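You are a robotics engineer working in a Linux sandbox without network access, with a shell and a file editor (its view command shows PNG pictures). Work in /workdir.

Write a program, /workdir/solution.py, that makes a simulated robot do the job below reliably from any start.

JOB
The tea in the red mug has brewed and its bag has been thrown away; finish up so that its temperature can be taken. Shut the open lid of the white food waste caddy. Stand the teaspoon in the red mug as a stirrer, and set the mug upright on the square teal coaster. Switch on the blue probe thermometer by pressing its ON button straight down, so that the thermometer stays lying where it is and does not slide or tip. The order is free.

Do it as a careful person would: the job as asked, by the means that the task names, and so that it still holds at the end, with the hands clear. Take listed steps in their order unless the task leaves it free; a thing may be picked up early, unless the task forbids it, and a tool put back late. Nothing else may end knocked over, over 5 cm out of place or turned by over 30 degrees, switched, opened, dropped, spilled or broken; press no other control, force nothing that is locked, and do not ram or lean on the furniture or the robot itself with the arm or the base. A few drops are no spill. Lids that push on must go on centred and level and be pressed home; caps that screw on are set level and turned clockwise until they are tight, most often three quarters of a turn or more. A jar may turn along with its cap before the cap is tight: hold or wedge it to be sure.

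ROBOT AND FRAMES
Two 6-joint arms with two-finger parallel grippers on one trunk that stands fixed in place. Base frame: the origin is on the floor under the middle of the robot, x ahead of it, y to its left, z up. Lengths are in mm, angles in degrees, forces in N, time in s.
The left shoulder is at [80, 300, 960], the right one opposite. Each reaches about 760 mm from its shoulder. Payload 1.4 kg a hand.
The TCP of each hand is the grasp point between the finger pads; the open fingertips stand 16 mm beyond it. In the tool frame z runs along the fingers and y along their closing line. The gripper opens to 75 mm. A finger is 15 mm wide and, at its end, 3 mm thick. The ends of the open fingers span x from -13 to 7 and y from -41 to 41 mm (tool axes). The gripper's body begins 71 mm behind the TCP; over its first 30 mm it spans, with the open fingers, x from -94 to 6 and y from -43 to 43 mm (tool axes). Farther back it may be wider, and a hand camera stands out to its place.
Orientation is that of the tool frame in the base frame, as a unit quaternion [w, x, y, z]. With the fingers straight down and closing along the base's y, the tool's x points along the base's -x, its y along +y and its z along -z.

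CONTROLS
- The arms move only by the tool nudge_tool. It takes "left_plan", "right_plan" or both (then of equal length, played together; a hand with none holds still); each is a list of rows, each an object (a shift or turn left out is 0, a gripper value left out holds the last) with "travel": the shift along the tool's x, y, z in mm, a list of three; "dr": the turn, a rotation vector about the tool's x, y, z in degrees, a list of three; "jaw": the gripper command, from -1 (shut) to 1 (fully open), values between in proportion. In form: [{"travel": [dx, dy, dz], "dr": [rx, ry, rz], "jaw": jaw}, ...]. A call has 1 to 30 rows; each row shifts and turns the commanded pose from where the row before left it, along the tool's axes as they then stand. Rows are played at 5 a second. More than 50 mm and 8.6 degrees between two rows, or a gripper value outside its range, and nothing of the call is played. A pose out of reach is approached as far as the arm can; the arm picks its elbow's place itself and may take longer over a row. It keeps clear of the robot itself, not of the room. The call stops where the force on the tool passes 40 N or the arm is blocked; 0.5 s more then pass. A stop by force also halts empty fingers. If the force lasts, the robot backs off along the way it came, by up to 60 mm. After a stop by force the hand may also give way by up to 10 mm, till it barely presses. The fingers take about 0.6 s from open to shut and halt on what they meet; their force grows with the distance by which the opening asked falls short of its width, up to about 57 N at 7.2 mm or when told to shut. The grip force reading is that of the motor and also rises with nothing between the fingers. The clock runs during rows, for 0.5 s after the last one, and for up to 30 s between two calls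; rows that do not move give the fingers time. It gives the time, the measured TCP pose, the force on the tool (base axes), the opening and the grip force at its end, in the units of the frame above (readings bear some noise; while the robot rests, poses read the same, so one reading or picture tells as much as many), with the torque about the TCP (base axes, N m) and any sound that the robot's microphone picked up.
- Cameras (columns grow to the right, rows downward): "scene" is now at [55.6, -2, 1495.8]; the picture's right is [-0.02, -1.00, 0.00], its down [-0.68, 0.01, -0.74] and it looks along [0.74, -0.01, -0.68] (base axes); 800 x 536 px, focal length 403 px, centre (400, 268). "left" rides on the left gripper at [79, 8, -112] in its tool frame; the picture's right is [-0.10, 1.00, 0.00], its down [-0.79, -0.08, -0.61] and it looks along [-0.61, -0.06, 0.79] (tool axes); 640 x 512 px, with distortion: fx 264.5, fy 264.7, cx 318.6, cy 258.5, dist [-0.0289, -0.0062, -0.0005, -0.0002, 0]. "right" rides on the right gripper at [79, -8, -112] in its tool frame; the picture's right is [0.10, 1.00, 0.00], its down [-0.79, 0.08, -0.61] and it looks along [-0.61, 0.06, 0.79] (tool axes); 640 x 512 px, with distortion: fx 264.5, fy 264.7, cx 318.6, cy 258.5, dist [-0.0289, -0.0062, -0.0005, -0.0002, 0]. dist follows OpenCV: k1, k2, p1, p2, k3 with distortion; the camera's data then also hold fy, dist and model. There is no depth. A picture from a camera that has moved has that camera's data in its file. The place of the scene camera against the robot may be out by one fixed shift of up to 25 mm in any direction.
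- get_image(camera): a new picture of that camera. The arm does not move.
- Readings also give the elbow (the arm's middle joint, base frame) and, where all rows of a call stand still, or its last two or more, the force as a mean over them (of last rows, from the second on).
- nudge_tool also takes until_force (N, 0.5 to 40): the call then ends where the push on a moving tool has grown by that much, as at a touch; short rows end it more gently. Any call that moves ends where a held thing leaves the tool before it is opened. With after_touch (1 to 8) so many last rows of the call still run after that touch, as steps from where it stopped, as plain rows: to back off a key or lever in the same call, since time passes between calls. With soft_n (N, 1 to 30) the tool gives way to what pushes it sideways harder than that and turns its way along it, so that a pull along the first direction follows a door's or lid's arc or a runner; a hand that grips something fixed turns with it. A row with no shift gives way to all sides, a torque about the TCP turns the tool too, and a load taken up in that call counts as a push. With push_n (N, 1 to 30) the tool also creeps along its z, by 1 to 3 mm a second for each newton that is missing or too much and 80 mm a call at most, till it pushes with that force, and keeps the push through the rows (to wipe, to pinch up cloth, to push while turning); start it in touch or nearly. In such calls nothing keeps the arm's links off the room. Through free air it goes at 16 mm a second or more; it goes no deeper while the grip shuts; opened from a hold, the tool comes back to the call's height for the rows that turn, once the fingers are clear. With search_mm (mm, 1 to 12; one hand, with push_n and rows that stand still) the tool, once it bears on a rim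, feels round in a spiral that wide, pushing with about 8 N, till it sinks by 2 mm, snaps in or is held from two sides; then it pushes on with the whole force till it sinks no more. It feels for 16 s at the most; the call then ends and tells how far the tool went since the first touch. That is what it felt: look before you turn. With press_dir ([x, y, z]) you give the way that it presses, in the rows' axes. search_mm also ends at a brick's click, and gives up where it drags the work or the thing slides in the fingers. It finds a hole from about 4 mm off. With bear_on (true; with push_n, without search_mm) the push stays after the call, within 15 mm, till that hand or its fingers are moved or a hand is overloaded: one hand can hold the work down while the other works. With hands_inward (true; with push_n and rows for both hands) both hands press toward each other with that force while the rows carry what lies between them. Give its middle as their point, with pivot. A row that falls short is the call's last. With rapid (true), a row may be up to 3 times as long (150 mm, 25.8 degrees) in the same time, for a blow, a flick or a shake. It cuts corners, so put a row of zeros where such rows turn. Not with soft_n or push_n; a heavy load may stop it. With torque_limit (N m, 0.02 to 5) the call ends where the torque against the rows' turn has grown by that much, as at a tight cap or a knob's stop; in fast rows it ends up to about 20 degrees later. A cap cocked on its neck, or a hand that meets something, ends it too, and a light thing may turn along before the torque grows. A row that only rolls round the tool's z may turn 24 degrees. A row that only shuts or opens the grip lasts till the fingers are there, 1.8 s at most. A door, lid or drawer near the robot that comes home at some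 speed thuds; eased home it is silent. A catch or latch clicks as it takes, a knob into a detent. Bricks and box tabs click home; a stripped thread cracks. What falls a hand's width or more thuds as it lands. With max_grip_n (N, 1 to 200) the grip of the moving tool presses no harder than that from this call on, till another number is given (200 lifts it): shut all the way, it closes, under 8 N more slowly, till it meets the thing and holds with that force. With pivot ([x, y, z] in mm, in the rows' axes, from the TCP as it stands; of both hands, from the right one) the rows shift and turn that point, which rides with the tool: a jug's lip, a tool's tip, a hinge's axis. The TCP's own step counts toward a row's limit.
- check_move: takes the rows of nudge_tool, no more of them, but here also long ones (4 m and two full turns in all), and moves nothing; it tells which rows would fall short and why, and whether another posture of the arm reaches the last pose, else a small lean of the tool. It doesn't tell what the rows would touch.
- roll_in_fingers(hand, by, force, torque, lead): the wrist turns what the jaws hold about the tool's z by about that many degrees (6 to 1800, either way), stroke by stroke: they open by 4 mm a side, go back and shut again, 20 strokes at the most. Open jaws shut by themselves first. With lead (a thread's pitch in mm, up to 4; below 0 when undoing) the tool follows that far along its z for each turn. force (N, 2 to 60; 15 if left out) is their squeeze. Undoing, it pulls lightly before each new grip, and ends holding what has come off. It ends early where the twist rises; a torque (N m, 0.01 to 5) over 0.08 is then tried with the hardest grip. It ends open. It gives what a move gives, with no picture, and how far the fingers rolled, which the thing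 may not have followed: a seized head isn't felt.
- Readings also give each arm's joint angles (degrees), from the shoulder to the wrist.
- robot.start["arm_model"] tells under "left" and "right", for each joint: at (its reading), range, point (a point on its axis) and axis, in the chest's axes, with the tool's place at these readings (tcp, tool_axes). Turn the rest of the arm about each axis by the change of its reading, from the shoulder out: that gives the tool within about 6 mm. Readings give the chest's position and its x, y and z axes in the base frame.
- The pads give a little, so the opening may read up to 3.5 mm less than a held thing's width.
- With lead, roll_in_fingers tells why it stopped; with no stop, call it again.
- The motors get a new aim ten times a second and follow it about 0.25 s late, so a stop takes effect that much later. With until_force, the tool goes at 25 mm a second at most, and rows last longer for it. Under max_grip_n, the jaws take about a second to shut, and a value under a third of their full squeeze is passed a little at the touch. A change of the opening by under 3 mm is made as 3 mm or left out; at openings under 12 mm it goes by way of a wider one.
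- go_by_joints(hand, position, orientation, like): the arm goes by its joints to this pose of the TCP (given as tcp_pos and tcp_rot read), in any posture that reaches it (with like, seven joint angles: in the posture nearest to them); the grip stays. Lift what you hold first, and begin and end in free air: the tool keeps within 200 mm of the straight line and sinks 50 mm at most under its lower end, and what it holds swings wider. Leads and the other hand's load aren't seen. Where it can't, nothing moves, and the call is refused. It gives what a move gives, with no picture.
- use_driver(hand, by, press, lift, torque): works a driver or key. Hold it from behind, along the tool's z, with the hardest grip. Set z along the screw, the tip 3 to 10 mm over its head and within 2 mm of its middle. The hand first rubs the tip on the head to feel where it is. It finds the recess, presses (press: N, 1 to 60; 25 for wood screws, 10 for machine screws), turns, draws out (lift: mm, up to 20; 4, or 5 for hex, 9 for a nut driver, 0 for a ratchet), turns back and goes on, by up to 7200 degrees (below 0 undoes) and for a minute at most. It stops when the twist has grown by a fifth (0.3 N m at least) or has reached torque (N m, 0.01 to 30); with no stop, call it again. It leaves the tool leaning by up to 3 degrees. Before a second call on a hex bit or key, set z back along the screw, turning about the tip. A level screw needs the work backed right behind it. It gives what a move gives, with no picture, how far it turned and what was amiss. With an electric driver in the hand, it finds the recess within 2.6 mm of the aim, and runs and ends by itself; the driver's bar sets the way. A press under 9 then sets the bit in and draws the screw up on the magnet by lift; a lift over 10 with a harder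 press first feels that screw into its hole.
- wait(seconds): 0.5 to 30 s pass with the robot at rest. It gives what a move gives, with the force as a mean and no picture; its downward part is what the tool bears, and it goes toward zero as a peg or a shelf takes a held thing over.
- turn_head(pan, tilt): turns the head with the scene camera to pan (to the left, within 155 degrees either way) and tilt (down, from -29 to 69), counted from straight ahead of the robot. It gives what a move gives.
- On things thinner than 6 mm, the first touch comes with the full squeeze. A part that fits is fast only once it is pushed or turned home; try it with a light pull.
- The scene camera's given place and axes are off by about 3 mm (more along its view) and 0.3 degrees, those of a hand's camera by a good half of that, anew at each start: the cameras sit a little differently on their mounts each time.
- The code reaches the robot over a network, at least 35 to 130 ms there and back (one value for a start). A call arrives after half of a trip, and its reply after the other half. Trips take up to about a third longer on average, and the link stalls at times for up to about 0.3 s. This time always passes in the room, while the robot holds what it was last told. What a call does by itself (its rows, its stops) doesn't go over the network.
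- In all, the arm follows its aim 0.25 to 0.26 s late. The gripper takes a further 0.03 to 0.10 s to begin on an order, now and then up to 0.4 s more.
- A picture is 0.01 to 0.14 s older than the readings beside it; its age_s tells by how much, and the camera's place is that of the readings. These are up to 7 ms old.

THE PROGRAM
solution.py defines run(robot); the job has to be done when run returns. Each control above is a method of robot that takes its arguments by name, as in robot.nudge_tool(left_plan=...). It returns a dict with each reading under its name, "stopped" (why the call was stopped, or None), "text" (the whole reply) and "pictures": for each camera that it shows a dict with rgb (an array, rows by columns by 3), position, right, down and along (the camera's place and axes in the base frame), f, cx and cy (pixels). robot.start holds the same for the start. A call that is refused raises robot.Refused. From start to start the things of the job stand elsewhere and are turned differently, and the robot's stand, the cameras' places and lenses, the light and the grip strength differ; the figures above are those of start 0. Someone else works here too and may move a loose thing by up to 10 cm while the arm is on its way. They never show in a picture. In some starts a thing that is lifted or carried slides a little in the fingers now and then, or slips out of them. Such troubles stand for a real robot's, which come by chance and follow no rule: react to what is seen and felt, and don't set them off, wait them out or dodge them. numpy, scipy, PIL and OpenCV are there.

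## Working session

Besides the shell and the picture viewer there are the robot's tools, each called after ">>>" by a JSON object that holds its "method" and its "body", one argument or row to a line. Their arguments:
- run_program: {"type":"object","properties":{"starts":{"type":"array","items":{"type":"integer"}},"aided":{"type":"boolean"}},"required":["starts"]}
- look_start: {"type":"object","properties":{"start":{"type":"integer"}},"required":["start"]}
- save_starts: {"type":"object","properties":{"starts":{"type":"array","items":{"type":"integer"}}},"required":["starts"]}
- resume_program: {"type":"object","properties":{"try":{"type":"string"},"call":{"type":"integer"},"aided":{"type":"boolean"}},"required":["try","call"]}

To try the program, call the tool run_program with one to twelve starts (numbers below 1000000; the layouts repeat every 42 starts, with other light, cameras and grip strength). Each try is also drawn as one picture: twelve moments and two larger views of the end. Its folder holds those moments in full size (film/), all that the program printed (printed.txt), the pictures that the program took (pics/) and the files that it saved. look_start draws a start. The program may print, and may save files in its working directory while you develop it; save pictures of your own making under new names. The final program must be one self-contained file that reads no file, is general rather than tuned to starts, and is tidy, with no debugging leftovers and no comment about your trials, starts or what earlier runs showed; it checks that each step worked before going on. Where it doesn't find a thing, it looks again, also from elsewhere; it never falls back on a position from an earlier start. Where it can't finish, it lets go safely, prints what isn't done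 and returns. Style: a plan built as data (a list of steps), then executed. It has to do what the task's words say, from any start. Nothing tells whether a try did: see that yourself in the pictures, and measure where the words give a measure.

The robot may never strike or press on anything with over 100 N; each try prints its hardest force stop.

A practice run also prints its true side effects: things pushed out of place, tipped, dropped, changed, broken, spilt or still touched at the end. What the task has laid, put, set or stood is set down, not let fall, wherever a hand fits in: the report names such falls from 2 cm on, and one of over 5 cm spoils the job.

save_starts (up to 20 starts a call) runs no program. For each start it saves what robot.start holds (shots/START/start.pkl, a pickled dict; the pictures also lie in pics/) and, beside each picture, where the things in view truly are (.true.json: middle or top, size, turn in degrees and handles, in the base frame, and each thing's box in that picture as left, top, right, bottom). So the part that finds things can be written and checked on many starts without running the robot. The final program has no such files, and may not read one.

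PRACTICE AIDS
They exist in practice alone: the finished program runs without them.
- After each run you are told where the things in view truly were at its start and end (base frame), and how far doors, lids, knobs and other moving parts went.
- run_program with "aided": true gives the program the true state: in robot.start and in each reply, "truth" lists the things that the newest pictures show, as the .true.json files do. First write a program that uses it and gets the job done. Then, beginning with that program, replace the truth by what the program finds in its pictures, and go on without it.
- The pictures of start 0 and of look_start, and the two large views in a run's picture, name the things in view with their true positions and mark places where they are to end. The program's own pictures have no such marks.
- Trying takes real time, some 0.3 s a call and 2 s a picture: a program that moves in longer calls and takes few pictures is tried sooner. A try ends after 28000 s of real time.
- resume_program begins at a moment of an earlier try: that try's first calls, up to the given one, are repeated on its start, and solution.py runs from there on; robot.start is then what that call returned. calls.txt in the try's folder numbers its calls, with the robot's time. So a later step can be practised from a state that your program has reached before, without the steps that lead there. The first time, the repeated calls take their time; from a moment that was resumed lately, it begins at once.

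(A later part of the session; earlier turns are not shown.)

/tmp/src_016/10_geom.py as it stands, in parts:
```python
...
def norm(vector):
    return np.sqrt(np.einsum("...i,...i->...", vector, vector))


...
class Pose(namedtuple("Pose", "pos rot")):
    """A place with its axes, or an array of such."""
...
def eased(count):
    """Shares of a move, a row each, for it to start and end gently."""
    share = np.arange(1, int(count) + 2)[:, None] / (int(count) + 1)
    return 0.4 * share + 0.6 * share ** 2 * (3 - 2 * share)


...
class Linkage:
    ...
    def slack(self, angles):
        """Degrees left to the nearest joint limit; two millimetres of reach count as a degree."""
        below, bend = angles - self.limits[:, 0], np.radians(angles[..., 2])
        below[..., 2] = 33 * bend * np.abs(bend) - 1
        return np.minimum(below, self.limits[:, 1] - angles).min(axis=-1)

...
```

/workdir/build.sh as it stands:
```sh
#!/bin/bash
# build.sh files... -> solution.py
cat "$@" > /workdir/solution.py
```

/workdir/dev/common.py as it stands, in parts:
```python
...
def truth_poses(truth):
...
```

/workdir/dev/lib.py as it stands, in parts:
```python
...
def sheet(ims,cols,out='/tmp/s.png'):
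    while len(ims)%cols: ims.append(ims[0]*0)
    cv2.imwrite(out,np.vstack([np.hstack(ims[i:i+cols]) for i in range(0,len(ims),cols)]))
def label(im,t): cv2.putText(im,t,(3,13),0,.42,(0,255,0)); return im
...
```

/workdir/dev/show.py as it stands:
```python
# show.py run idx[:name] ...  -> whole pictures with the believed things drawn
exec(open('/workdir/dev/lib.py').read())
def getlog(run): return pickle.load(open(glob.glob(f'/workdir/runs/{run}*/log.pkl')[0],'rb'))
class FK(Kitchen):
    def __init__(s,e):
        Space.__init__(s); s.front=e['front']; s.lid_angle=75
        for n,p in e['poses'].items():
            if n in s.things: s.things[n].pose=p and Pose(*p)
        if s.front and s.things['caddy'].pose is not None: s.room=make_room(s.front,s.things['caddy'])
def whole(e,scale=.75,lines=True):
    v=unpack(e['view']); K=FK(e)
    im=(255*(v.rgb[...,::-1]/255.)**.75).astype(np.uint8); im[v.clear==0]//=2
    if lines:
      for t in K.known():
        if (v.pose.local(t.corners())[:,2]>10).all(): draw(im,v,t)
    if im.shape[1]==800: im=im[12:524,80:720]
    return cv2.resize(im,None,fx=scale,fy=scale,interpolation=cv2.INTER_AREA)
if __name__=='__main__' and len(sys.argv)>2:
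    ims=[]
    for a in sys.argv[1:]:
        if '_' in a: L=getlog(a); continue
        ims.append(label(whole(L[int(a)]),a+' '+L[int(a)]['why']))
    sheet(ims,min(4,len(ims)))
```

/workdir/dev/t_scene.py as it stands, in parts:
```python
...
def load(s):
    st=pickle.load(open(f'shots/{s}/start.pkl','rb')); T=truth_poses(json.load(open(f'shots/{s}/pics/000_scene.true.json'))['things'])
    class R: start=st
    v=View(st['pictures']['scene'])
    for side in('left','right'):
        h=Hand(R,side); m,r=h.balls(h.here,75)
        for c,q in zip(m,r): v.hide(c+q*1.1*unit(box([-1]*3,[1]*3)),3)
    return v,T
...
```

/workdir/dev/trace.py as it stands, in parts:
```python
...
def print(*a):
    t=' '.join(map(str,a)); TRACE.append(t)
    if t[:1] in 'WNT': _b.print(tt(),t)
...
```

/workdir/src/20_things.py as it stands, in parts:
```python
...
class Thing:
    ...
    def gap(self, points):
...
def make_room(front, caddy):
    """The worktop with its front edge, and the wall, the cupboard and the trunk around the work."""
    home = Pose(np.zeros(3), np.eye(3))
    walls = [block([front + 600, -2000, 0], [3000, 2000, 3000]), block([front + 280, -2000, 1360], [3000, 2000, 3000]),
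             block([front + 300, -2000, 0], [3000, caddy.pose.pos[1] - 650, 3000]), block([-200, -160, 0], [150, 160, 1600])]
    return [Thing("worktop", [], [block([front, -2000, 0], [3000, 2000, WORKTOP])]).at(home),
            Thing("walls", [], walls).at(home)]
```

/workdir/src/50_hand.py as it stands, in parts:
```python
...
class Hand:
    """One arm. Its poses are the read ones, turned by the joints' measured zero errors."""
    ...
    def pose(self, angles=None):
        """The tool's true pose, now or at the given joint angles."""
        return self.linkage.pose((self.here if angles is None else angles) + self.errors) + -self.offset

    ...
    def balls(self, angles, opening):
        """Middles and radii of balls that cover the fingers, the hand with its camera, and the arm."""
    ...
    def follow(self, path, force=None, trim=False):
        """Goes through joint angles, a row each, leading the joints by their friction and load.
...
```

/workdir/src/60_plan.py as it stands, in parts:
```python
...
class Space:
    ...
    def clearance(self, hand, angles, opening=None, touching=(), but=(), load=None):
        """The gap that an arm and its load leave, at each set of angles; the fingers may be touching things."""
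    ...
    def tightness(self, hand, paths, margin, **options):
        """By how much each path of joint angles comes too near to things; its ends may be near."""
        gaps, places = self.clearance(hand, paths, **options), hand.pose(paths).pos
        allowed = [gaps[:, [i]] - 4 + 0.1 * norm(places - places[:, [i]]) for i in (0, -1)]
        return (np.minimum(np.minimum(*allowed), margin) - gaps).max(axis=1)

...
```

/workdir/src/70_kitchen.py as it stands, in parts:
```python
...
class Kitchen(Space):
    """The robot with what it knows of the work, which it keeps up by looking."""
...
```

```bash
cd /workdir; cut -c1-160 runs/019_start47/trace.txt | head -50; echo; cut -c1-160 runs/019_start61/trace.txt | sed -n '8,70p'
```

```text
  31 align [-13.3  -2.    4.8] [array([0.1, 2.3, 3.5]), array([ 1.5, -1.9,  2.2])] [array([-1.8, -0.5, -2.1]), array([-0.6, -1.2,  0.7])]
  62   #13 inspect caddy r sup 0.83 dz 4 moved 7 err [1, 0, 0] yaw 1 tilt 0/0
  62   lid 76.1 sup 0.72 true 75.0
  62 EASIEST ['lid', 'caddy'] left p90
  75   #14 lid track 0.78 [-6.   5.3  2.4]
  87   heard thud
 105   #16 inspect caddy r sup 0.79 dz -3 moved 7 err [5, 6, 0] yaw 3 tilt 0/0
 105   lid 0.9 sup 0.80 true -0.0
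 117   #18 inspect spoon l sup 1.00 dz 2 moved 57 err [0, 3, 0] yaw 0 tilt 0/0
 121   #19 inspect spoon l sup 0.98 dz 2 moved 1 err [-1, 2, 0] yaw -0 tilt 0/0
 132   #21 inspect coaster r sup 0.97 dz -1 moved 2 err [2, 0, 0] yaw 1 tilt 0/0
 134   #22 inspect mug r sup 0.76 dz 2 moved 3 err [3, 3, 0] yaw 0 tilt 0/0
 134   handle err [3, 3, 0] yaw -1 tilt 0/0
 134 MOVE mug right at [-2. 34. 83.] p58 open 32 lifts True -> [ 607. -207.  906.] yaw -150 p58 final True
 140   #23 track mug r sup 0.80 dz 1 moved 2 err [2, 2, 0] yaw -1 tilt 0/0
 154   #24 hold w 8.2 sup 0.89 shift [-4. -1. -2.] turn [ 0. -0.  1.] z 916 err [4, 0, 8] yaw -0 tilt 1/4
 160   #25 hold w 8.2 sup 0.88 shift [-1.  0. -0.] turn [ 0. -1. -0.] z 921 err [6, -1, 6] yaw -1 tilt 2/4
 181   #28 inspect mug r sup 0.76 dz -1 moved 5 err [3, 1, 0] yaw -0 tilt 0/0
 181   #28 mug_is_on_coaster coaster S sup 0.97 dz -2 moved 4 err [2, 2, 0] yaw 1 tilt 0/0
 192   #30 inspect spoon l sup 0.99 dz -0 moved 1 err [-1, 3, 0] yaw -0 tilt 0/0
 192 MOVE spoon left at [-47.   0.  16.] p10 open 30 lifts True -> [422. 150. 900.] yaw -80 p10 final False
 199   #31 track spoon l sup 0.86 dz -1 moved 1 err [-1, 3, 0] yaw -0 tilt 0/0
 209   #32 hold w 11.6 sup 0.00 shift [0. 0. 0.] turn [0. 0. 0.] z 926 err [-2, 5, -1] yaw -0 tilt 0/1
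 213   #33 hold w 11.6 sup 0.00 shift [0. 0. 0.] turn [0. 0. 0.] z 926 err [0, 7, -1] yaw 0 tilt 1/1
 233   #36 inspect spoon l sup 0.99 dz -0 moved 3 err [0, 4, 0] yaw -0 tilt 0/0
 233 MOVE spoon left at [-49.   0.  16.] p28 open 30 lifts True -> [ 613. -204.  976.] yaw -60 p86 final True
 238   #37 track mug l sup 0.77 dz 2 moved 6 err [3, -5, 0] yaw -0 tilt 0/0
 247   #38 track spoon l sup 0.98 dz -1 moved 2 err [1, 5, 0] yaw 0 tilt 0/0
 257   #39 hold w 11.6 sup 0.97 shift [ 4. -1.  1.] turn [-0. -1. -0.] z 928 err [0, 2, 0] yaw -0 tilt 1/0
 266   #40 hold w 11.9 sup 0.96 shift [ 1.  0. -2.] turn [ 0.  0. -0.] z 1086 err [7, 1, 66] yaw 1 tilt 115/114
 287   #43 stirrer 0.15
 294   #44 inspect mug r sup 0.79 dz -1 moved 4 err [3, -2, 0] yaw 0 tilt 0/0
 294   #44 stirrer 0.66
 309   #46 inspect thermometer r sup 0.95 dz -1 moved 1 err [2, 0, 0] yaw 0 tilt 0/0
 309 EASIEST ['thermometer', 'worktop'] right p8
 313   #47 track thermometer r sup 0.99 dz -0 moved 1 err [2, -1, 0] yaw 0 tilt 0/0
 319   heard click
 324 PRESSED right p8 -4.0
The job is done.
 327 END 49 cpu 58 real 817

  96   lid -0.1 sup 0.87 true -0.0
 108   #18 inspect spoon l sup 0.99 dz 4 moved 7 err [5, 1, 0] yaw 1 tilt 0/0
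 120   #20 inspect coaster r sup 1.00 dz -0 moved 2 err [5, -8, 0] yaw 0 tilt 0/0
 131   #21 inspect mug l sup 0.84 dz 3 moved 3 err [9, -9, 0] yaw -120 tilt 0/0
 144   #22 inspect mug r sup 0.85 dz 3 moved 6 err [8, -3, 0] yaw 3 tilt 0/0
 144   handle err [8, -3, 0] yaw -2 tilt 0/0
 144 MOVE mug left at [  1. -33.  94.] p73 open 36 lifts False -> [661. -30. 900.] yaw -80 p73 final False
 161   #23 track mug l sup 0.65 dz -8 moved 2 err [8, -5, 0] yaw -2 tilt 0/0
 174   #24 hold w 7.5 sup 0.69 shift [-7.  5.  6.] turn [ 0. -1. -2.] z 915 err [10, -9, 16] yaw -15 tilt 1/4
 179   #25 hold w 7.0 sup 0.67 shift [1. 2. 1.] turn [ 1. -1.  2.] z 916 err [6, -12, 19] yaw -12 tilt 5/6
 204   #28 inspect coaster r sup 1.00 dz -3 moved 0 err [5, -8, 0] yaw 0 tilt 0/0
 207   #29 inspect mug r sup 0.86 dz 1 moved 8 err [9, -5, 0] yaw 4 tilt 0/0
 207   handle err [9, -5, 0] yaw 4 tilt 0/0
 207 MOVE mug right at [-33.  -9.  89.] p66 open 32 lifts False -> [661. -30. 900.] yaw -80 p66 final False
 214   #30 track mug r sup 0.85 dz 1 moved 3 err [5, -7, 0] yaw 4 tilt 0/0
 223   #31 hold w 7.7 sup 0.70 shift [ 2.  3. -1.] turn [2. 1. 4.] z 903 err [7, -6, 3] yaw 3 tilt 3/0
 227   #32 hold w 7.5 sup 0.69 shift [-1.  2. -1.] turn [0. 1. 1.] z 904 err [5, -7, 4] yaw 3 tilt 2/1
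 252   #35 inspect coaster r sup 1.00 dz -2 moved 0 err [4, -8, 0] yaw 0 tilt 0/0
 255   #36 inspect mug r sup 0.87 dz 0 moved 6 err [9, -5, 0] yaw 3 tilt 0/0
 255   handle err [9, -5, 0] yaw 2 tilt 0/0
 255 MOVE mug right at [-30. -15.  83.] p58 open 32 lifts True -> [ 705. -305.  906.] yaw -105 p58 final True
 259   #37 track mug r sup 0.84 dz 0 moved 4 err [6, -8, 0] yaw 2 tilt 0/0
 275   #38 hold w 9.0 sup 0.88 shift [-5. 10.  3.] turn [5. 5. 1.] z 922 err [10, -3, 16] yaw 3 tilt 7/8
 283   #39 hold w 8.6 sup 0.77 shift [-0.  1. -0.] turn [ 1.  2. -0.] z 924 err [9, -10, 11] yaw 2 tilt 3/6
 305   #42 inspect mug r sup 0.77 dz -0 moved 3 err [6, -10, 0] yaw 2 tilt 0/0
 305   #42 mug_is_on_coaster coaster S sup 0.99 dz -1 moved 1 err [3, -9, 0] yaw -0 tilt 0/0
 318   #44 inspect spoon l sup 0.99 dz 6 moved 1 err [4, 1, 0] yaw 1 tilt 0/0
 318 NOPLAN spoon
While trying to stand the teaspoon in the mug: no grasp takes the spoon where it has to go
 332   #46 inspect spoon l sup 0.99 dz -0 moved 0 err [4, 1, 0] yaw 1 tilt 0/0
 332 NOPLAN spoon
While trying to stand the teaspoon in the mug: no grasp takes the spoon where it has to go
 345   #48 inspect spoon l sup 0.99 dz -0 moved 0 err [5, 1, 0] yaw 1 tilt 0/0
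 345 NOPLAN spoon
While trying to stand the teaspoon in the mug: no grasp takes the spoon where it has to go
 352   #50 stirrer 0.20
 359   #51 inspect mug r sup 0.79 dz 0 moved 5 err [8, -6, 0] yaw 0 tilt 0/0
 359   #51 stirrer 0.17
 372   #52 inspect mug l sup 0.75 dz 3 moved 22 err [-7, -21, 0] yaw 24 tilt 0/0
 372   #52 stirrer 0.56
 388   #54 inspect thermometer r sup 0.96 dz -1 moved 1 err [3, -8, 0] yaw -0 tilt 0/0
 388 EASIEST ['thermometer', 'worktop'] right p14
 391   #55 track thermometer r sup 0.98 dz 1 moved 0 err [3, -8, 0] yaw -0 tilt 0/0
 395   heard click
 401   heard click
 402   heard click
 405 PRESSED right p14 -2.0
The job is done.
 410 END 57 cpu 73 real 1047
```

View /workdir/runs/019_start47/film.png

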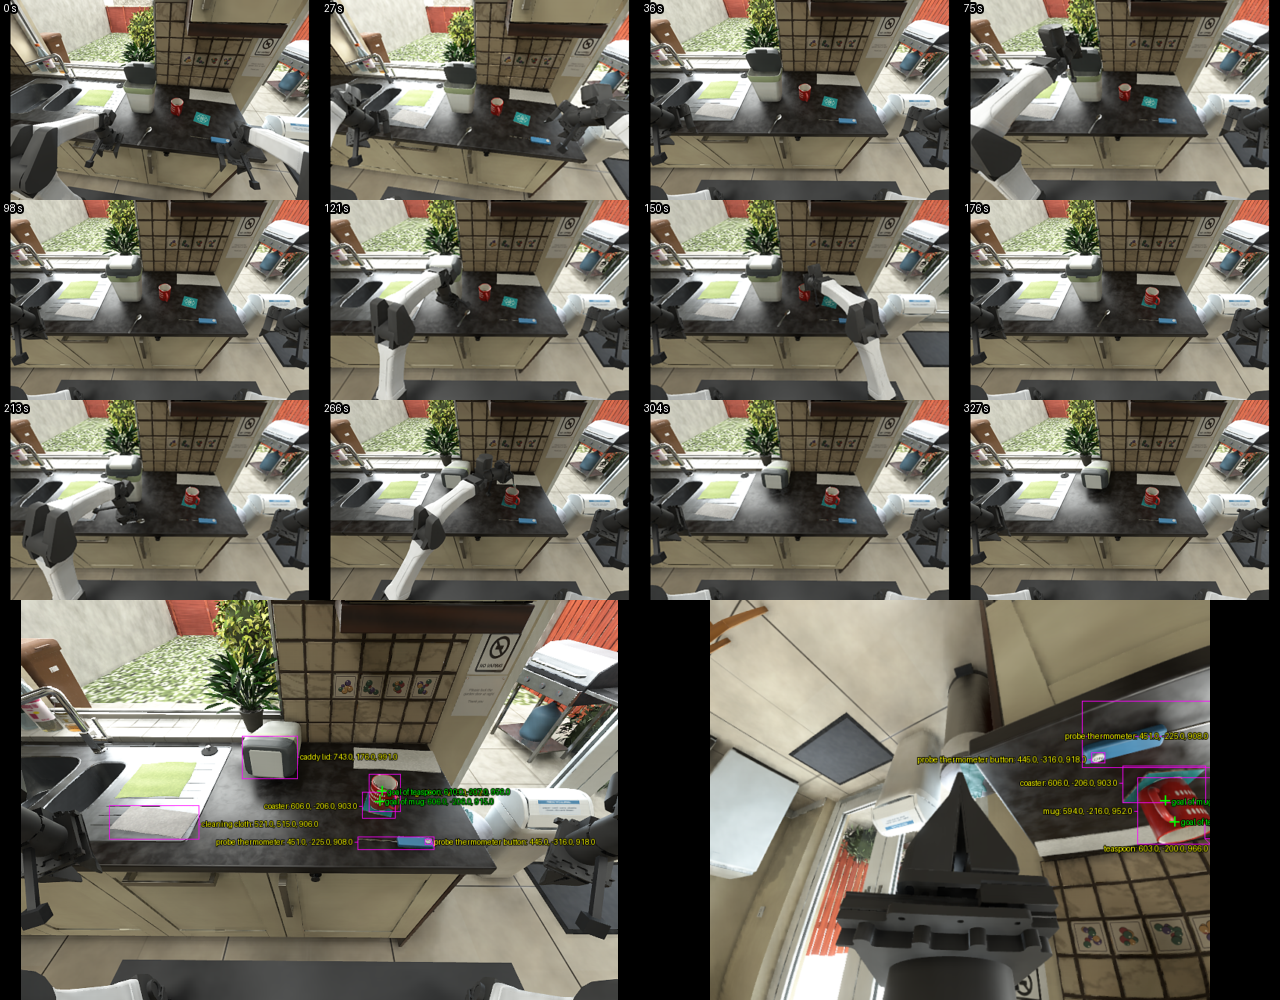

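```bash
cd /workdir && cat > /tmp/a.py <<'E'
exec(open('/workdir/dev/show.py').read().split("if __name__")[0])
L=getlog('019_start47'); ims=[]
for i in range(33,42):
    e=L[i]; print(i,e['t'],e['cam'],e['why'],np.round(e['T']['caddy']),e['here'],e['tool'] and e['tool'][0], e['poses']['caddy'][0])
for i in range(34,42): ims.append(label(whole(L[i],.6),f"#{i} {L[i]['why']}"))
sheet(ims,4)
E
python /tmp/a.py; awk '$2>228 && $2<270' runs/019_start47/calls.txt | tr '\n' ';'
```

```text
33 213.2 left check_hold [660. 200.   0. 900.   0.] [-18.6  23.5  69.3  84.9   9.   63.8] [411.2 197.2 943.2] [664.6 206.3 900. ]
34 213.2 scene make_move [660. 200.   0. 900.   0.] None None [664.6 206.3 900. ]
35 227.6 scene views [660. 200.   0. 900.   0.] None None [664.6 206.3 900. ]
36 233.2 left inspect [660. 200.   0. 900.   0.] [-22.1  39.2  38.2  94.6  -1.6 -11.4] [452.1 137.8 974. ] [664.6 206.3 900. ]
37 237.7 left track [660. 200.   0. 900.   0.] [-23.7  41.4  26.1  66.9  42.4  33.6] [ 529.    -6.5 1082. ] [664.6 206.3 900. ]
38 246.8 left track [745. 173.   0. 900.   0.] [  3.9  15.8  89.8  73.3  28.7 -93.8] [409.2 210.1 944.1] [664.6 206.3 900. ]
39 256.6 left check_hold [745. 173.   0. 900.   0.] [  1.3  16.1  89.5  72.2  28.  -97.1] [412.4 196.4 942.9] [664.6 206.3 900. ]
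40 265.5 left check_hold [745. 173.   0. 900.   0.] [-35.9  57.   13.8  24.3  25.7   3.5] [ 584.4 -162.2 1128.2] [664.6 206.3 900. ]
41 265.5 scene make_move [745. 173.   0. 900.   0.] None None [664.6 206.3 900. ]
105 233.2 s nudge_tool;106 233.3 s get_image;107 237.7 s nudge_tool;108 237.8 s get_image;109 244.7 s nudge_tool;110 246.8 s nudge_tool;111 246.9 s get_image;112 248.9 s nudge_tool;113 250.1 s nudge_tool;114 251.4 s nudge_tool;115 252.9 s nudge_tool;116 254.5 s nudge_tool;117 256.6 s nudge_tool;118 256.7 s get_image;119 263.8 s nudge_tool;120 265.5 s nudge_tool;121 265.6 s get_image;122 266.2 s get_image;123 268.0 s nudge_tool;124 269.1 s nudge_tool;
```

View /tmp/s.png

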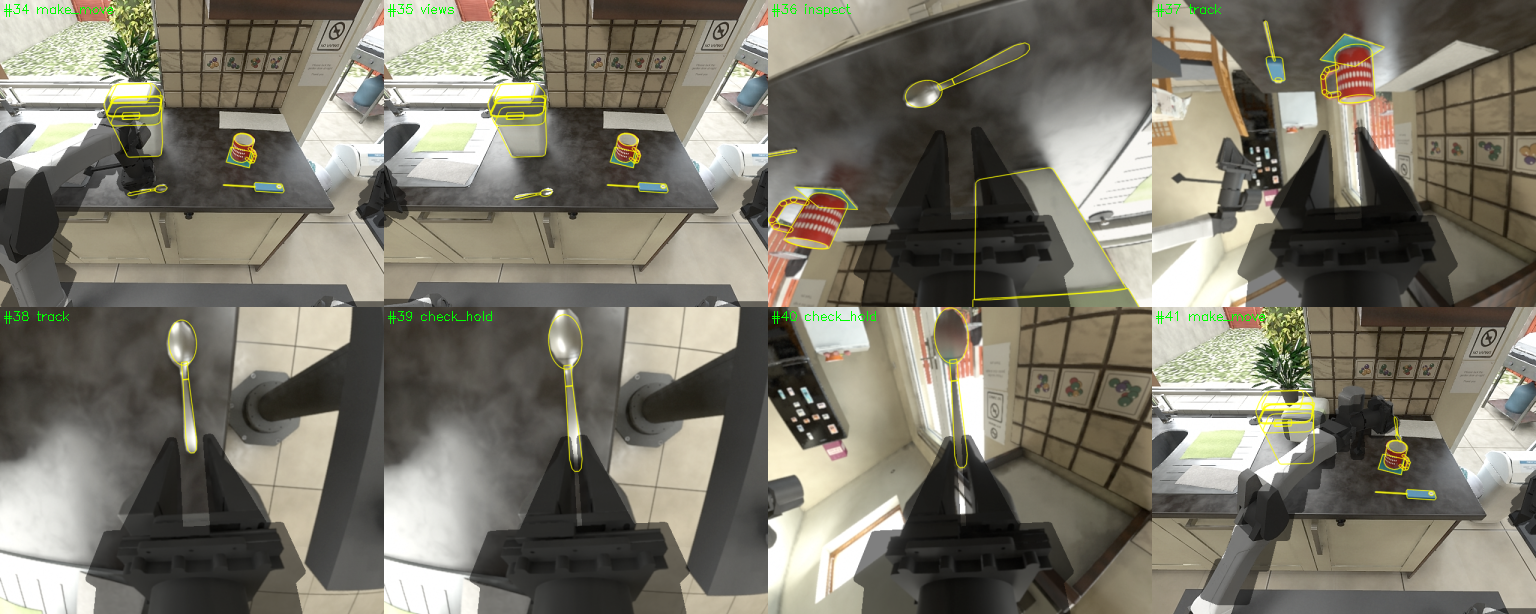

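```bash
cd /workdir && cat > /tmp/a.py <<'E'
exec(open('/workdir/dev/show.py').read().split("if __name__")[0])
L=getlog('019_start47'); e=L[37]
st=pickle.load(open('shots/5/start.pkl','rb'))
class R: start=st
K=Kitchen(R)
for n,p in e['poses'].items(): K.things[n].pose=p and Pose(*p)
K.front=e['front']; K.room=make_room(K.front,K.things['caddy']); h=K.hands[0]; h.opening=30
h.errors=np.array([0,0,0,-1.8,-.5,-2.1]); h.offset=h.linkage.pose(e['here']+h.errors).pos-e['tool'][0]; print(h.offset)
a,b=L[37]['here'],L[38]['here']
for s in np.linspace(0,1,11):
    q=a+s*(b-a); m,r=h.balls(q,30)
    g=np.minimum(K.things['caddy'].gap(m),K.things['lid'].gap(m))-r
    print('%.1f'%s,h.pose(q).pos,g.argmin(),'%.0f'%g.min(),m[g.argmin()])
print(K.things['lid'].pose.pos, K.things['caddy'].pose.pos, K.things['lid'].pose.tilt)
E
python /tmp/a.py; ls runs/019_start47/ runs/019_start47/film; grep -n "pose" runs/019_start47/calls.txt | head -3
```

```text
[ 4.8 -4.6  0.8]
0.0 [ 529.    -6.5 1082. ] 18 63 [ 499.6  106.6 1203. ]
0.1 [ 521.4   21.5 1064. ] 12 47 [ 552.2   71.3 1161.7]
0.2 [ 511.4   47.6 1048.6] 12 28 [ 554.1  105.8 1136.7]
0.3 [ 500.1   71.5 1035.3] 12 21 [ 548.9  140.6 1111.6]
0.4 [ 488.3   93.6 1023.5] 12 27 [ 536.9  174.5 1087.3]
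0.5 [ 476.5  114.3 1012.4] 13 31 [ 526.6  168.3 1099.3]
0.6 [ 464.9  134.  1001.4] 13 48 [ 518.   201.3 1076.3]
0.7 [453.2 153.2 989.6] 13 68 [ 503.   233.7 1052.8]
0.8 [440.9 172.3 976.6] 13 88 [ 481.5  264.5 1029.9]
0.9 [427.4 191.7 962.1] 13 116 [ 453.9  292.4 1008.3]
1.0 [411.6 211.3 946. ] 8 141 [429.  260.1 984.1]
[ 694.6  207.7 1118. ] [664.6 206.3 900. ] 0.8840619174710094
runs/019_start47/:
calls.txt
film
film.png
log.pkl
pics
printed.txt
solution.py
trace.txt

runs/019_start47/film:
00_0s.png
01_27s.png
02_36s.png
03_75s.png
04_98s.png
05_121s.png
06_150s.png
07_176s.png
08_213s.png
09_266s.png
10_304s.png
11_327s.png
```

```bash
cd /workdir && cat > /tmp/mk.py <<'E'
import pickle
st=pickle.load(open('/workdir/shots/5/start.pkl','rb'))
open('/workdir/dev/x_path.py','w').write('''
MODEL=%r
def run(robot):
    r=robot.wait(seconds=0.5); r['arm_model']=MODEL; r['pictures']={s:robot.get_image(camera=s)['pictures'][s] for s in ('left','right')}
    class R: start=r; Refused=robot.Refused; nudge_tool=staticmethod(robot.nudge_tool); wait=staticmethod(robot.wait); get_image=staticmethod(robot.get_image)
    h=Hand(R,'left'); a=h.here; b=np.array([3.9,15.8,89.8,73.3,28.7,-93.8]); out=[]
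    robot.turn_head(pan=15,tilt=40)
    for s in (.1,.2,.3,.4,.5,.7):
        q=a+s*(b-a); h.follow(h.here+eased(4)*(q-h.here))
        o=robot.get_image(camera='scene'); T=truth_poses(o['truth']); out.append((h.here,o['pictures']['scene'],robot.get_image(camera='right')['pictures']['right'],h.pose()))
        print(s,h.here-q,T.get('caddy'))
    pickle.dump(out,open('out.pkl','wb'))
'''%(st['arm_model'],))
E
python /tmp/mk.py; ./build.sh src/*.py dev/common.py dev/x_path.py
```

```text
(no output)
```

>>> {"method": "resume_program", "body": {
  "try": "019_start47",
  "call": 108,
  "aided": true
}}

```text
start 47: the program crashed; ended at 254 s after 22 calls; force stops 0; side effects: none; picture: runs/020_start47/film.png
truly, at the start (base frame, mm): caddy lid middle [708.0, 200.0, 1155.0], turned to 75.0 degrees (shut 0.0, open 75.0); probe thermometer button middle [445.0, -316.0, 918.0], slid to -0.0 (shut 0.0, open 3.0); teaspoon middle [432.0, 138.0, 905.0], turned -22.0 degrees; mug middle [634.0, -41.0, 946.0], turned -167.0 degrees; coaster middle [605.0, -207.0, 903.0], turned -110.0 degrees; probe thermometer middle [451.0, -225.0, 908.0], turned 86.0 degrees; cleaning cloth middle [521.0, 515.0, 906.0], its own corners [[493.0, 642.0, 904.0], [458.0, 406.0, 904.0], [461.0, 405.0, 906.0], [495.0, 639.0, 906.0]], 56% lying open; food waste caddy middle [660.0, 200.0, 1008.0], turned -90.0 degrees; dishwasher door middle [430.0, 450.0, 520.0], turned to -0.0 degrees (shut 0.0, open 88.0); end cupboard door middle [409.0, -137.0, 511.0], turned to 0.0 degrees (shut 0.0, open 105.0)
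truly, at the end (base frame, mm): caddy lid middle [659.0, 200.0, 1145.0], turned to -0.0 degrees (shut 0.0, open 75.0); probe thermometer button middle [445.0, -316.0, 918.0], slid to -0.0 (shut 0.0, open 3.0); teaspoon middle [421.0, 143.0, 905.0], turned -80.0 degrees; mug middle [594.0, -216.0, 952.0], turned -150.0 degrees; coaster middle [606.0, -206.0, 903.0], turned -110.0 degrees; probe thermometer middle [451.0, -225.0, 908.0], turned 86.0 degrees; food waste caddy middle [660.0, 200.0, 1008.0], turned -90.0 degrees; cleaning cloth middle [521.0, 515.0, 906.0], its own corners [[493.0, 642.0, 904.0], [458.0, 406.0, 904.0], [461.0, 405.0, 906.0], [495.0, 639.0, 906.0]], 56% lying open
truly, parts that move: caddy lid turns from 0 (shut) to 75 (open) degrees: 75 at the start, -0 to 75 on the way, -0 at the end; probe thermometer button slides from 0 (shut) to 3 (open) mm: -0 at the start, -0 to -0 on the way, -0 at the end; dishwasher door turns from 0 (shut) to 88 (open) degrees: -0 at the start, -0 to -0 on the way, -0 at the end; end cupboard door turns from 0 (shut) to 105 (open) degrees: 0 at the start, 0 to 0 on the way, 0 at the end
0.1 [-0.2  0.1  0.1  0.3  0.6  0. ] (np.float64(660.0), np.float64(200.0), 0.0, 900.0, 0)
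0.2 [-0.1  0.5 -0.3  0.   0.7  0.3] (np.float64(660.0), np.float64(200.0), 0.0, 900.0, 0)
0.3 [-0.2  0.6 -0.4  0.   0.6  0.2] (np.float64(660.0), np.float64(200.0), 0.0, 900.0, 0)
0.4 [-0.2  0.6 -0.5  0.4  0.6  0.5] (np.float64(660.0), np.float64(200.0), 0.0, 900.0, 0)
0.5 [-0.2  0.5 -0.3  0.   0.5  0.5] (np.float64(660.0), np.float64(200.0), 0.0, 900.0, 0)
0.7 [-0.2  0.8 -0.7  0.1  0.6  0.5] (np.float64(660.0), np.float64(200.0), 0.0, 900.0, 0)
Traceback (most recent call last):
  File "solution.py", line 1723, in run
    pickle.dump(out,open('out.pkl','wb'))
    ~~~~~~~~~~~^^^^^^^^^^^^^^^^^^^^^^^^^^
_pickle.PicklingError: Can't pickle <class '<run_path>.Pose'>: import of module '<run_path>' failed
```

```bash
cd /workdir && cat >> /tmp/a.py <<'E'
share=np.linspace(0,1,30)[:,None]; path=(a+share*(b-a))[None]
g=K.clearance(h,path)[0]; print(g.round()); print(K.tightness(h,path,25))
pl=h.pose(path).pos[0]; print((g[-1]-4+.1*norm(pl-pl[-1])).round())
print(h.linkage.limits.T, h.linkage.slack(path[0]).round())
E
python /tmp/a.py | tail -9; ls runs/020_start47/pics | head -30
```

```text
0.8 [440.9 172.3 976.6] 13 88 [ 481.5  264.5 1029.9]
0.9 [427.4 191.7 962.1] 13 116 [ 453.9  292.4 1008.3]
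1.0 [411.6 211.3 946. ] 8 141 [429.  260.1 984.1]
[ 694.6  207.7 1118. ] [664.6 206.3 900. ] 0.8840619174710094
[42. 44. 46. 46. 38. 31. 27. 25. 25. 19. 18. 23. 31. 31. 30. 33. 38. 45. 53. 61. 60. 56. 51. 47. 43. 39. 35. 31. 26. 23.]
[6.7]
[47. 46. 45. 44. 42. 41. 40. 39. 38. 37. 36. 35. 34. 34. 33. 32. 31. 30. 29. 28. 27. 27. 26. 25. 24. 23. 22. 21. 20. 19.]
[[-173.   -88.    10.   -74.2  -88.  -118. ]
 [ 148.   118.   161.2  101.8   88.   118. ]] [ 6.  7.  8. 10. 11. 13. 15. 16. 18. 20. 22. 24. 27. 29. 32. 32. 31. 31. 31. 31. 30. 30. 30. 30. 30. 29. 29. 29. 29. 24.]
134_left.json
134_left.png
136_left.json
136_left.png
137_right.json
137_right.png
141_scene.json
141_scene.png
142_right.json
142_right.png
144_scene.json
144_scene.png
145_right.json
145_right.png
147_scene.json
147_scene.png
148_right.json
148_right.png
150_scene.json
150_scene.png
151_right.json
151_right.png
153_scene.json
153_scene.png
154_right.json
154_right.png
156_scene.json
156_scene.png
157_right.json
157_right.png
```

```bash
cd /workdir && cat > dev/x_aims.py <<'E'
AIMS=[]
_play=Hand.play
def play(s,aims):
    rec=dict(side=s.side,t=NOW['t'],n=len(LOG),here=s.here,aim=s.aim,aims=aims,errors=s.errors,offset=s.offset,opening=s.opening,why=[f.name for f in __import__('traceback').extract_stack()[-5:-1]]); AIMS.append(rec)
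    try: _play(s,aims)
    finally: rec['after']=s.here; pickle.dump(AIMS,open('aims.pkl','wb'))
Hand.play=play
E
cat runs/019_start47/solution.py dev/x_aims.py > solution.py; cat >> solution.py <<'E'
_ch2=check_hold
def check_hold(hand,H):
    _ch2(hand,H)
    if NOW['t']>245: raise SystemExit
E
cut -c1-170 runs/019_start64/trace.txt | sed -n '8,200p' | grep -v "inspect coaster\|handle err"
```

```text
 110   lid 0.3 sup 0.83 true -0.0
 123   #18 glance spoon S sup 0.81 dz 1 moved 0 err [7, -2, 0] yaw -1 tilt 0/0
 129   #19 inspect spoon l sup 0.93 dz 7 moved 6 err [2, -5, 0] yaw -1 tilt 0/0
 154   #22 inspect mug l sup 0.89 dz -6 moved 3 err [8, -4, 0] yaw -4 tilt 0/0
 154 MOVE mug left at [-29.  17.  89.] p66 open 32 lifts False -> [613. 210. 900.] yaw 140 p66 final False
 162   #23 track mug l sup 0.83 dz 3 moved 5 err [4, -2, 0] yaw -5 tilt 0/0
 174   #24 hold w 8.2 sup 0.73 shift [ 3. -2. -1.] turn [ 0.  0. -1.] z 904 err [3, -5, 4] yaw -6 tilt 1/1
 180   #25 hold w 8.0 sup 0.86 shift [-1. -1. -0.] turn [-1.  1.  0.] z 904 err [0, -3, 6] yaw -5 tilt 3/2
 215   #29 inspect mug l sup 0.80 dz -4 moved 3 err [1, -2, 0] yaw -1 tilt 0/0
 215 MOVE mug left at [60. -0. 77.] p72 open 40 lifts True -> [746. -60. 906.] yaw 142 p72 final True
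 221   #30 track coaster l sup 1.00 dz 5 moved 12 err [0, -7, 0] yaw 0 tilt 0/0
 227   #31 track mug l sup 0.86 dz -1 moved 5 err [6, -1, 0] yaw 0 tilt 0/0
 237   #32 hold w 10.4 sup 0.68 shift [-0. -2.  0.] turn [ 0. -0.  2.] z 917 err [4, -2, 4] yaw 2 tilt 1/1
While trying to set the mug on the coaster: the left arm was stopped (stopped in row 2 (left hand): the arm was blocked; the commanded pose is now the measured one)
 290   #35 inspect mug l sup 0.80 dz -4 moved 3 err [1, -2, 0] yaw -0 tilt 0/0
 290 MOVE mug left at [60. -0. 77.] p72 open 40 lifts True -> [750. -62. 906.] yaw 142 p72 final True
 296   #36 track coaster l sup 1.00 dz 5 moved 10 err [-1, -8, 0] yaw 0 tilt 0/0
 301   #37 track mug l sup 0.82 dz -2 moved 5 err [6, -2, 0] yaw -2 tilt 0/0
 313   #38 hold w 10.4 sup 0.67 shift [ 2. -2. -2.] turn [0. 1. 2.] z 915 err [5, -3, 4] yaw 2 tilt 1/1
While trying to set the mug on the coaster: the left arm was stopped (stopped in row 2 (left hand): the arm was blocked; the commanded pose is now the measured one)
 365   #41 inspect mug l sup 0.81 dz -0 moved 4 err [3, -4, 0] yaw -0 tilt 0/0
 365 MOVE mug left at [60. -0. 77.] p72 open 40 lifts True -> [751. -62. 906.] yaw 150 p72 final True
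 375   #42 track coaster l sup 1.00 dz 2 moved 10 err [0, -8, 0] yaw 0 tilt 0/0
 382   #43 track mug l sup 0.83 dz -1 moved 4 err [6, -1, 0] yaw 1 tilt 0/0
While trying to set the mug on the coaster: the left arm was stopped (stopped in row 6 (left hand): the held thing left the tool; the commanded pose is now the measured o
 408   #44 glance mug S sup 0.90 dz -8 moved 23 err [6, 0, 0] yaw -2 tilt 0/0
 427   #46 inspect mug l sup 0.87 dz -0 moved 7 err [1, -6, 0] yaw -0 tilt 0/0
 427 MOVE mug left at [60. -0. 77.] p72 open 40 lifts True -> [751. -61. 906.] yaw 150 p72 final True
 438   #47 track coaster l sup 0.99 dz 3 moved 11 err [0, -9, 0] yaw 0 tilt 0/0
 444   #48 track mug l sup 0.83 dz -3 moved 6 err [5, -2, 0] yaw 1 tilt 0/0
 455   #49 hold w 10.4 sup 0.65 shift [-1. -3.  0.] turn [-0.  1.  1.] z 916 err [5, -4, 4] yaw 1 tilt 0/1
 463   #50 hold w 10.4 sup 0.70 shift [ 1.  0. -0.] turn [ 1. -1.  0.] z 925 err [0, -6, 12] yaw 1 tilt 1/2
While trying to set the mug on the coaster: the left arm was stopped (stopped in row 2 (left hand): the arm was blocked; the commanded pose is now the measured one)
 487   #53 inspect mug r sup 0.80 dz -7 moved 20 err [15, 7, 0] yaw -4 tilt 0/0
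 487   #53 mug_is_on_coaster coaster S sup 0.97 dz 6 moved 12 err [12, 6, 0] yaw 0 tilt 0/0
 499   #55 inspect spoon l sup 0.93 dz 3 moved 1 err [2, -4, 0] yaw -2 tilt 0/0
 499 MOVE spoon left at [-4. -0. 15.] p40 open 30 lifts True -> [478.  90. 900.] yaw 80 p40 final False
 505   #56 track spoon l sup 0.82 dz -0 moved 4 err [-3, -3, 0] yaw -0 tilt 0/0
 522   #57 hold w 8.6 sup 0.92 shift [ 2. -1.  2.] turn [-1.  3. -2.] z 934 err [-2, -3, 3] yaw -2 tilt 3/1
 530   #58 hold w 8.6 sup 0.53 shift [0. 0. 0.] turn [0. 0. 0.] z 929 err [-1, -3, 2] yaw -3 tilt 2/2
 552   #61 inspect spoon l sup 0.93 dz -2 moved 2 err [-2, -2, 0] yaw 0 tilt 0/0
 552 MOVE spoon right at [-50.   0.  15.] p40 open 30 lifts True -> [ 518. -150.  900.] yaw 80 p40 final False
 569   #62 track spoon r sup 0.85 dz 10 moved 3 err [0, 0, 0] yaw 0 tilt 0/0
While trying to stand the teaspoon in the mug: the fingers did not get hold of the spoon
 596   #64 inspect spoon l sup 0.95 dz -1 moved 7 err [-1, -2, 0] yaw 0 tilt 0/0
 596 MOVE spoon right at [-50.   0.  15.] p40 open 30 lifts True -> [ 518. -150.  900.] yaw 80 p40 final False
 610   #65 track spoon r sup 0.90 dz 1 moved 2 err [0, -3, 0] yaw 1 tilt 0/0
While trying to stand the teaspoon in the mug: the fingers did not get hold of the spoon
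 637   #67 inspect spoon l sup 0.96 dz 1 moved 12 err [-1, -2, 0] yaw 0 tilt 0/0
 637 MOVE spoon right at [-50.   0.  15.] p40 open 30 lifts True -> [ 518. -150.  900.] yaw 80 p40 final False
 651   #68 track spoon r sup 0.88 dz 0 moved 2 err [1, -3, 0] yaw 0 tilt 0/0
While trying to stand the teaspoon in the mug: the fingers did not get hold of the spoon
 672   #70 stirrer 0.19
 679   #71 inspect mug r sup 0.73 dz -9 moved 7 err [8, 8, 0] yaw -2 tilt 0/0
 679   #71 stirrer 0.25
 693   #72 inspect mug l sup 0.86 dz 0 moved 19 err [4, -11, 0] yaw -0 tilt 0/0
 693   #72 stirrer 0.20
 700   #73 glance spoon S sup 0.72 dz -0 moved 0 err [5, -3, 0] yaw 0 tilt 0/0
 708   #74 inspect spoon l sup 0.96 dz -0 moved 7 err [-2, -2, 0] yaw 0 tilt 0/0
 708 MOVE spoon right at [-50.   0.  15.] p40 open 30 lifts True -> [ 478. -210.  900.] yaw 80 p40 final False
 723   #75 track spoon r sup 0.90 dz 8 moved 2 err [0, -2, 0] yaw 1 tilt 0/0
While trying to stand the teaspoon in the mug: the fingers did not get hold of the spoon
 750   #77 inspect thermometer r sup 0.91 dz -9 moved 2 err [4, -2, 0] yaw 0 tilt 0/0
 750 EASIEST ['thermometer', 'worktop'] right p8
 756   #78 track thermometer r sup 0.91 dz 0 moved 1 err [4, 0, 0] yaw 0 tilt 0/0
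 782 PRESSED right p8 -25.0
 793   #80 inspect thermometer r sup 0.97 dz -0 moved 6 err [4, -1, 0] yaw -0 tilt 0/0
 793 EASIEST ['thermometer', 'worktop'] right p8
 797   #81 track thermometer r sup 0.80 dz 1 moved 2 err [4, 1, 0] yaw -0 tilt 0/0
 825 PRESSED right p8 -25.0
 836   #83 inspect thermometer r sup 0.97 dz -1 moved 6 err [4, -1, 0] yaw 0 tilt 0/0
 836 EASIEST ['thermometer', 'worktop'] right p8
 840   #84 track thermometer r sup 0.92 dz 1 moved 1 err [4, 0, 0] yaw 1 tilt 0/0
 864 PRESSED right p8 -25.0
 875   #86 inspect thermometer r sup 0.97 dz -1 moved 1 err [4, -1, 0] yaw 0 tilt 0/0
 875 EASIEST ['thermometer', 'worktop'] right p8
 879   #87 track thermometer r sup 0.95 dz 1 moved 1 err [4, 0, 0] yaw 0 tilt 0/0
 907 PRESSED right p8 -25.0
 917   #89 inspect caddy l sup 0.90 dz -1 moved 7 err [4, 2, 0] yaw -0 tilt 0/0
 917   lid -0.1 sup 0.86 true -0.0
 928   #91 inspect mug r sup 0.85 dz -2 moved 19 err [14, 6, 0] yaw -4 tilt 0/0
 928   #91 mug_is_on_coaster coaster S sup 0.95 dz 4 moved 7 err [11, 5, 0] yaw 0 tilt 0/0
 940   #93 inspect spoon l sup 0.98 dz 0 moved 7 err [-1, -2, 0] yaw 1 tilt 0/0
 940 MOVE spoon right at [-50.   0.  15.] p40 open 30 lifts True -> [ 518. -150.  900.] yaw 80 p40 final False
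 955   #94 track spoon r sup 0.85 dz 10 moved 1 err [0, -2, 0] yaw 1 tilt 0/0
While trying to stand the teaspoon in the mug: the fingers did not get hold of the spoon
 976   #95 glance spoon S sup 0.82 dz -6 moved 20 err [5, -2, 0] yaw 1 tilt 0/0
 982   #96 inspect spoon l sup 0.96 dz 1 moved 6 err [-1, -3, 0] yaw 0 tilt 0/0
 982 MOVE spoon left at [-7. -0. 16.] p30 open 30 lifts True -> [478.  90. 900.] yaw 80 p30 final False
 988   #97 track spoon l sup 0.96 dz -0 moved 3 err [2, -2, 0] yaw -0 tilt 0/0
1001   #98 hold w 8.6 sup 0.58 shift [0. 0. 0.] turn [0. 0. 0.] z 929 err [-2, -3, 0] yaw -1 tilt 1/1
1004   #99 hold w 8.6 sup 0.86 shift [-2. -2.  1.] turn [-2.  1. -0.] z 931 err [-1, -4, 2] yaw -2 tilt 4/2
1026   #102 inspect spoon l sup 0.94 dz -0 moved 2 err [-1, -2, 0] yaw 0 tilt 0/0
1026 MOVE spoon right at [-50.   0.  15.] p40 open 30 lifts True -> [ 518. -150.  900.] yaw 80 p40 final False
1039   #103 track spoon r sup 0.90 dz 0 moved 1 err [1, -3, 0] yaw 0 tilt 0/0
While trying to stand the teaspoon in the mug: the fingers did not get hold of the spoon
1060   #104 glance spoon S sup 0.87 dz -6 moved 21 err [5, -2, 0] yaw 1 tilt 0/0
1066   #105 inspect spoon l sup 0.96 dz -0 moved 7 err [-1, -2, 0] yaw -0 tilt 0/0
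1066 MOVE spoon right at [-50.   0.  15.] p40 open 30 lifts True -> [ 518. -150.  900.] yaw 80 p40 final False
1079   #106 track spoon r sup 0.91 dz -1 moved 2 err [0, -2, 0] yaw -0 tilt 0/0
While trying to stand the teaspoon in the mug: the fingers did not get hold of the spoon
1100   #108 stirrer 0.22
1108   #109 inspect mug r sup 0.73 dz -7 moved 7 err [7, 7, 0] yaw -136 tilt 0/0
1108   #109 stirrer 0.24
1122   #110 inspect mug l sup 0.81 dz 4 moved 16 err [1, -8, 0] yaw -2 tilt 0/0
1122   #110 stirrer 0.84
1136   #112 inspect thermometer r sup 0.96 dz -2 moved 5 err [3, -3, 0] yaw 0 tilt 0/0
1136 EASIEST ['thermometer', 'worktop'] right p8
1142   #113 track thermometer r sup 0.99 dz 1 moved 2 err [4, 0, 0] yaw 1 tilt 0/0
1170 PRESSED right p8 -25.0
1180   #115 inspect thermometer r sup 0.96 dz -1 moved 7 err [3, -2, 0] yaw 0 tilt 0/0
1180 EASIEST ['thermometer', 'worktop'] right p8
1184   #116 track thermometer r sup 0.99 dz 1 moved 2 err [4, 0, 0] yaw 1 tilt 0/0
1198   heard click
1203 PRESSED right p8 -6.0
The job is done.
1207 END 118 cpu 127 real 2734
```

>>> {"method": "run_program", "body": {
  "starts": [47],
  "aided": true
}}

```text
start 47: the program ran to its end; ended at 260 s after 128 calls; force stops 0; side effects: teaspoon is still touched; picture: runs/021_start47/film.png
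truly, at the start (base frame, mm): caddy lid middle [708.0, 200.0, 1155.0], turned to 75.0 degrees (shut 0.0, open 75.0); probe thermometer button middle [445.0, -316.0, 918.0], slid to -0.0 (shut 0.0, open 3.0); teaspoon middle [432.0, 138.0, 905.0], turned -22.0 degrees; mug middle [634.0, -41.0, 946.0], turned -167.0 degrees; coaster middle [605.0, -207.0, 903.0], turned -110.0 degrees; probe thermometer middle [451.0, -225.0, 908.0], turned 86.0 degrees; cleaning cloth middle [521.0, 515.0, 906.0], its own corners [[493.0, 642.0, 904.0], [458.0, 406.0, 904.0], [461.0, 405.0, 906.0], [495.0, 639.0, 906.0]], 56% lying open; food waste caddy middle [660.0, 200.0, 1008.0], turned -90.0 degrees; dishwasher door middle [430.0, 450.0, 520.0], turned to -0.0 degrees (shut 0.0, open 88.0); end cupboard door middle [409.0, -137.0, 511.0], turned to 0.0 degrees (shut 0.0, open 105.0)
truly, at the end (base frame, mm): caddy lid middle [660.0, 200.0, 1145.0], turned to -0.0 degrees (shut 0.0, open 75.0); probe thermometer button middle [445.0, -316.0, 918.0], slid to -0.0 (shut 0.0, open 3.0); teaspoon middle [424.0, 142.0, 931.0], turned -81.0 degrees; mug middle [591.0, -216.0, 952.0], turned -150.0 degrees; coaster middle [605.0, -207.0, 903.0], turned -109.0 degrees; probe thermometer middle [451.0, -225.0, 908.0], turned 86.0 degrees; food waste caddy middle [660.0, 200.0, 1008.0], turned -90.0 degrees; cleaning cloth middle [521.0, 515.0, 906.0], its own corners [[493.0, 642.0, 904.0], [458.0, 406.0, 904.0], [461.0, 405.0, 906.0], [495.0, 639.0, 906.0]], 56% lying open
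truly, parts that move: caddy lid turns from 0 (shut) to 75 (open) degrees: 75 at the start, -0 to 75 on the way, -0 at the end; probe thermometer button slides from 0 (shut) to 3 (open) mm: -0 at the start, -0 to -0 on the way, -0 at the end; dishwasher door turns from 0 (shut) to 88 (open) degrees: -0 at the start, -0 to -0 on the way, -0 at the end; end cupboard door turns from 0 (shut) to 105 (open) degrees: 0 at the start, 0 to 0 on the way, 0 at the end
```

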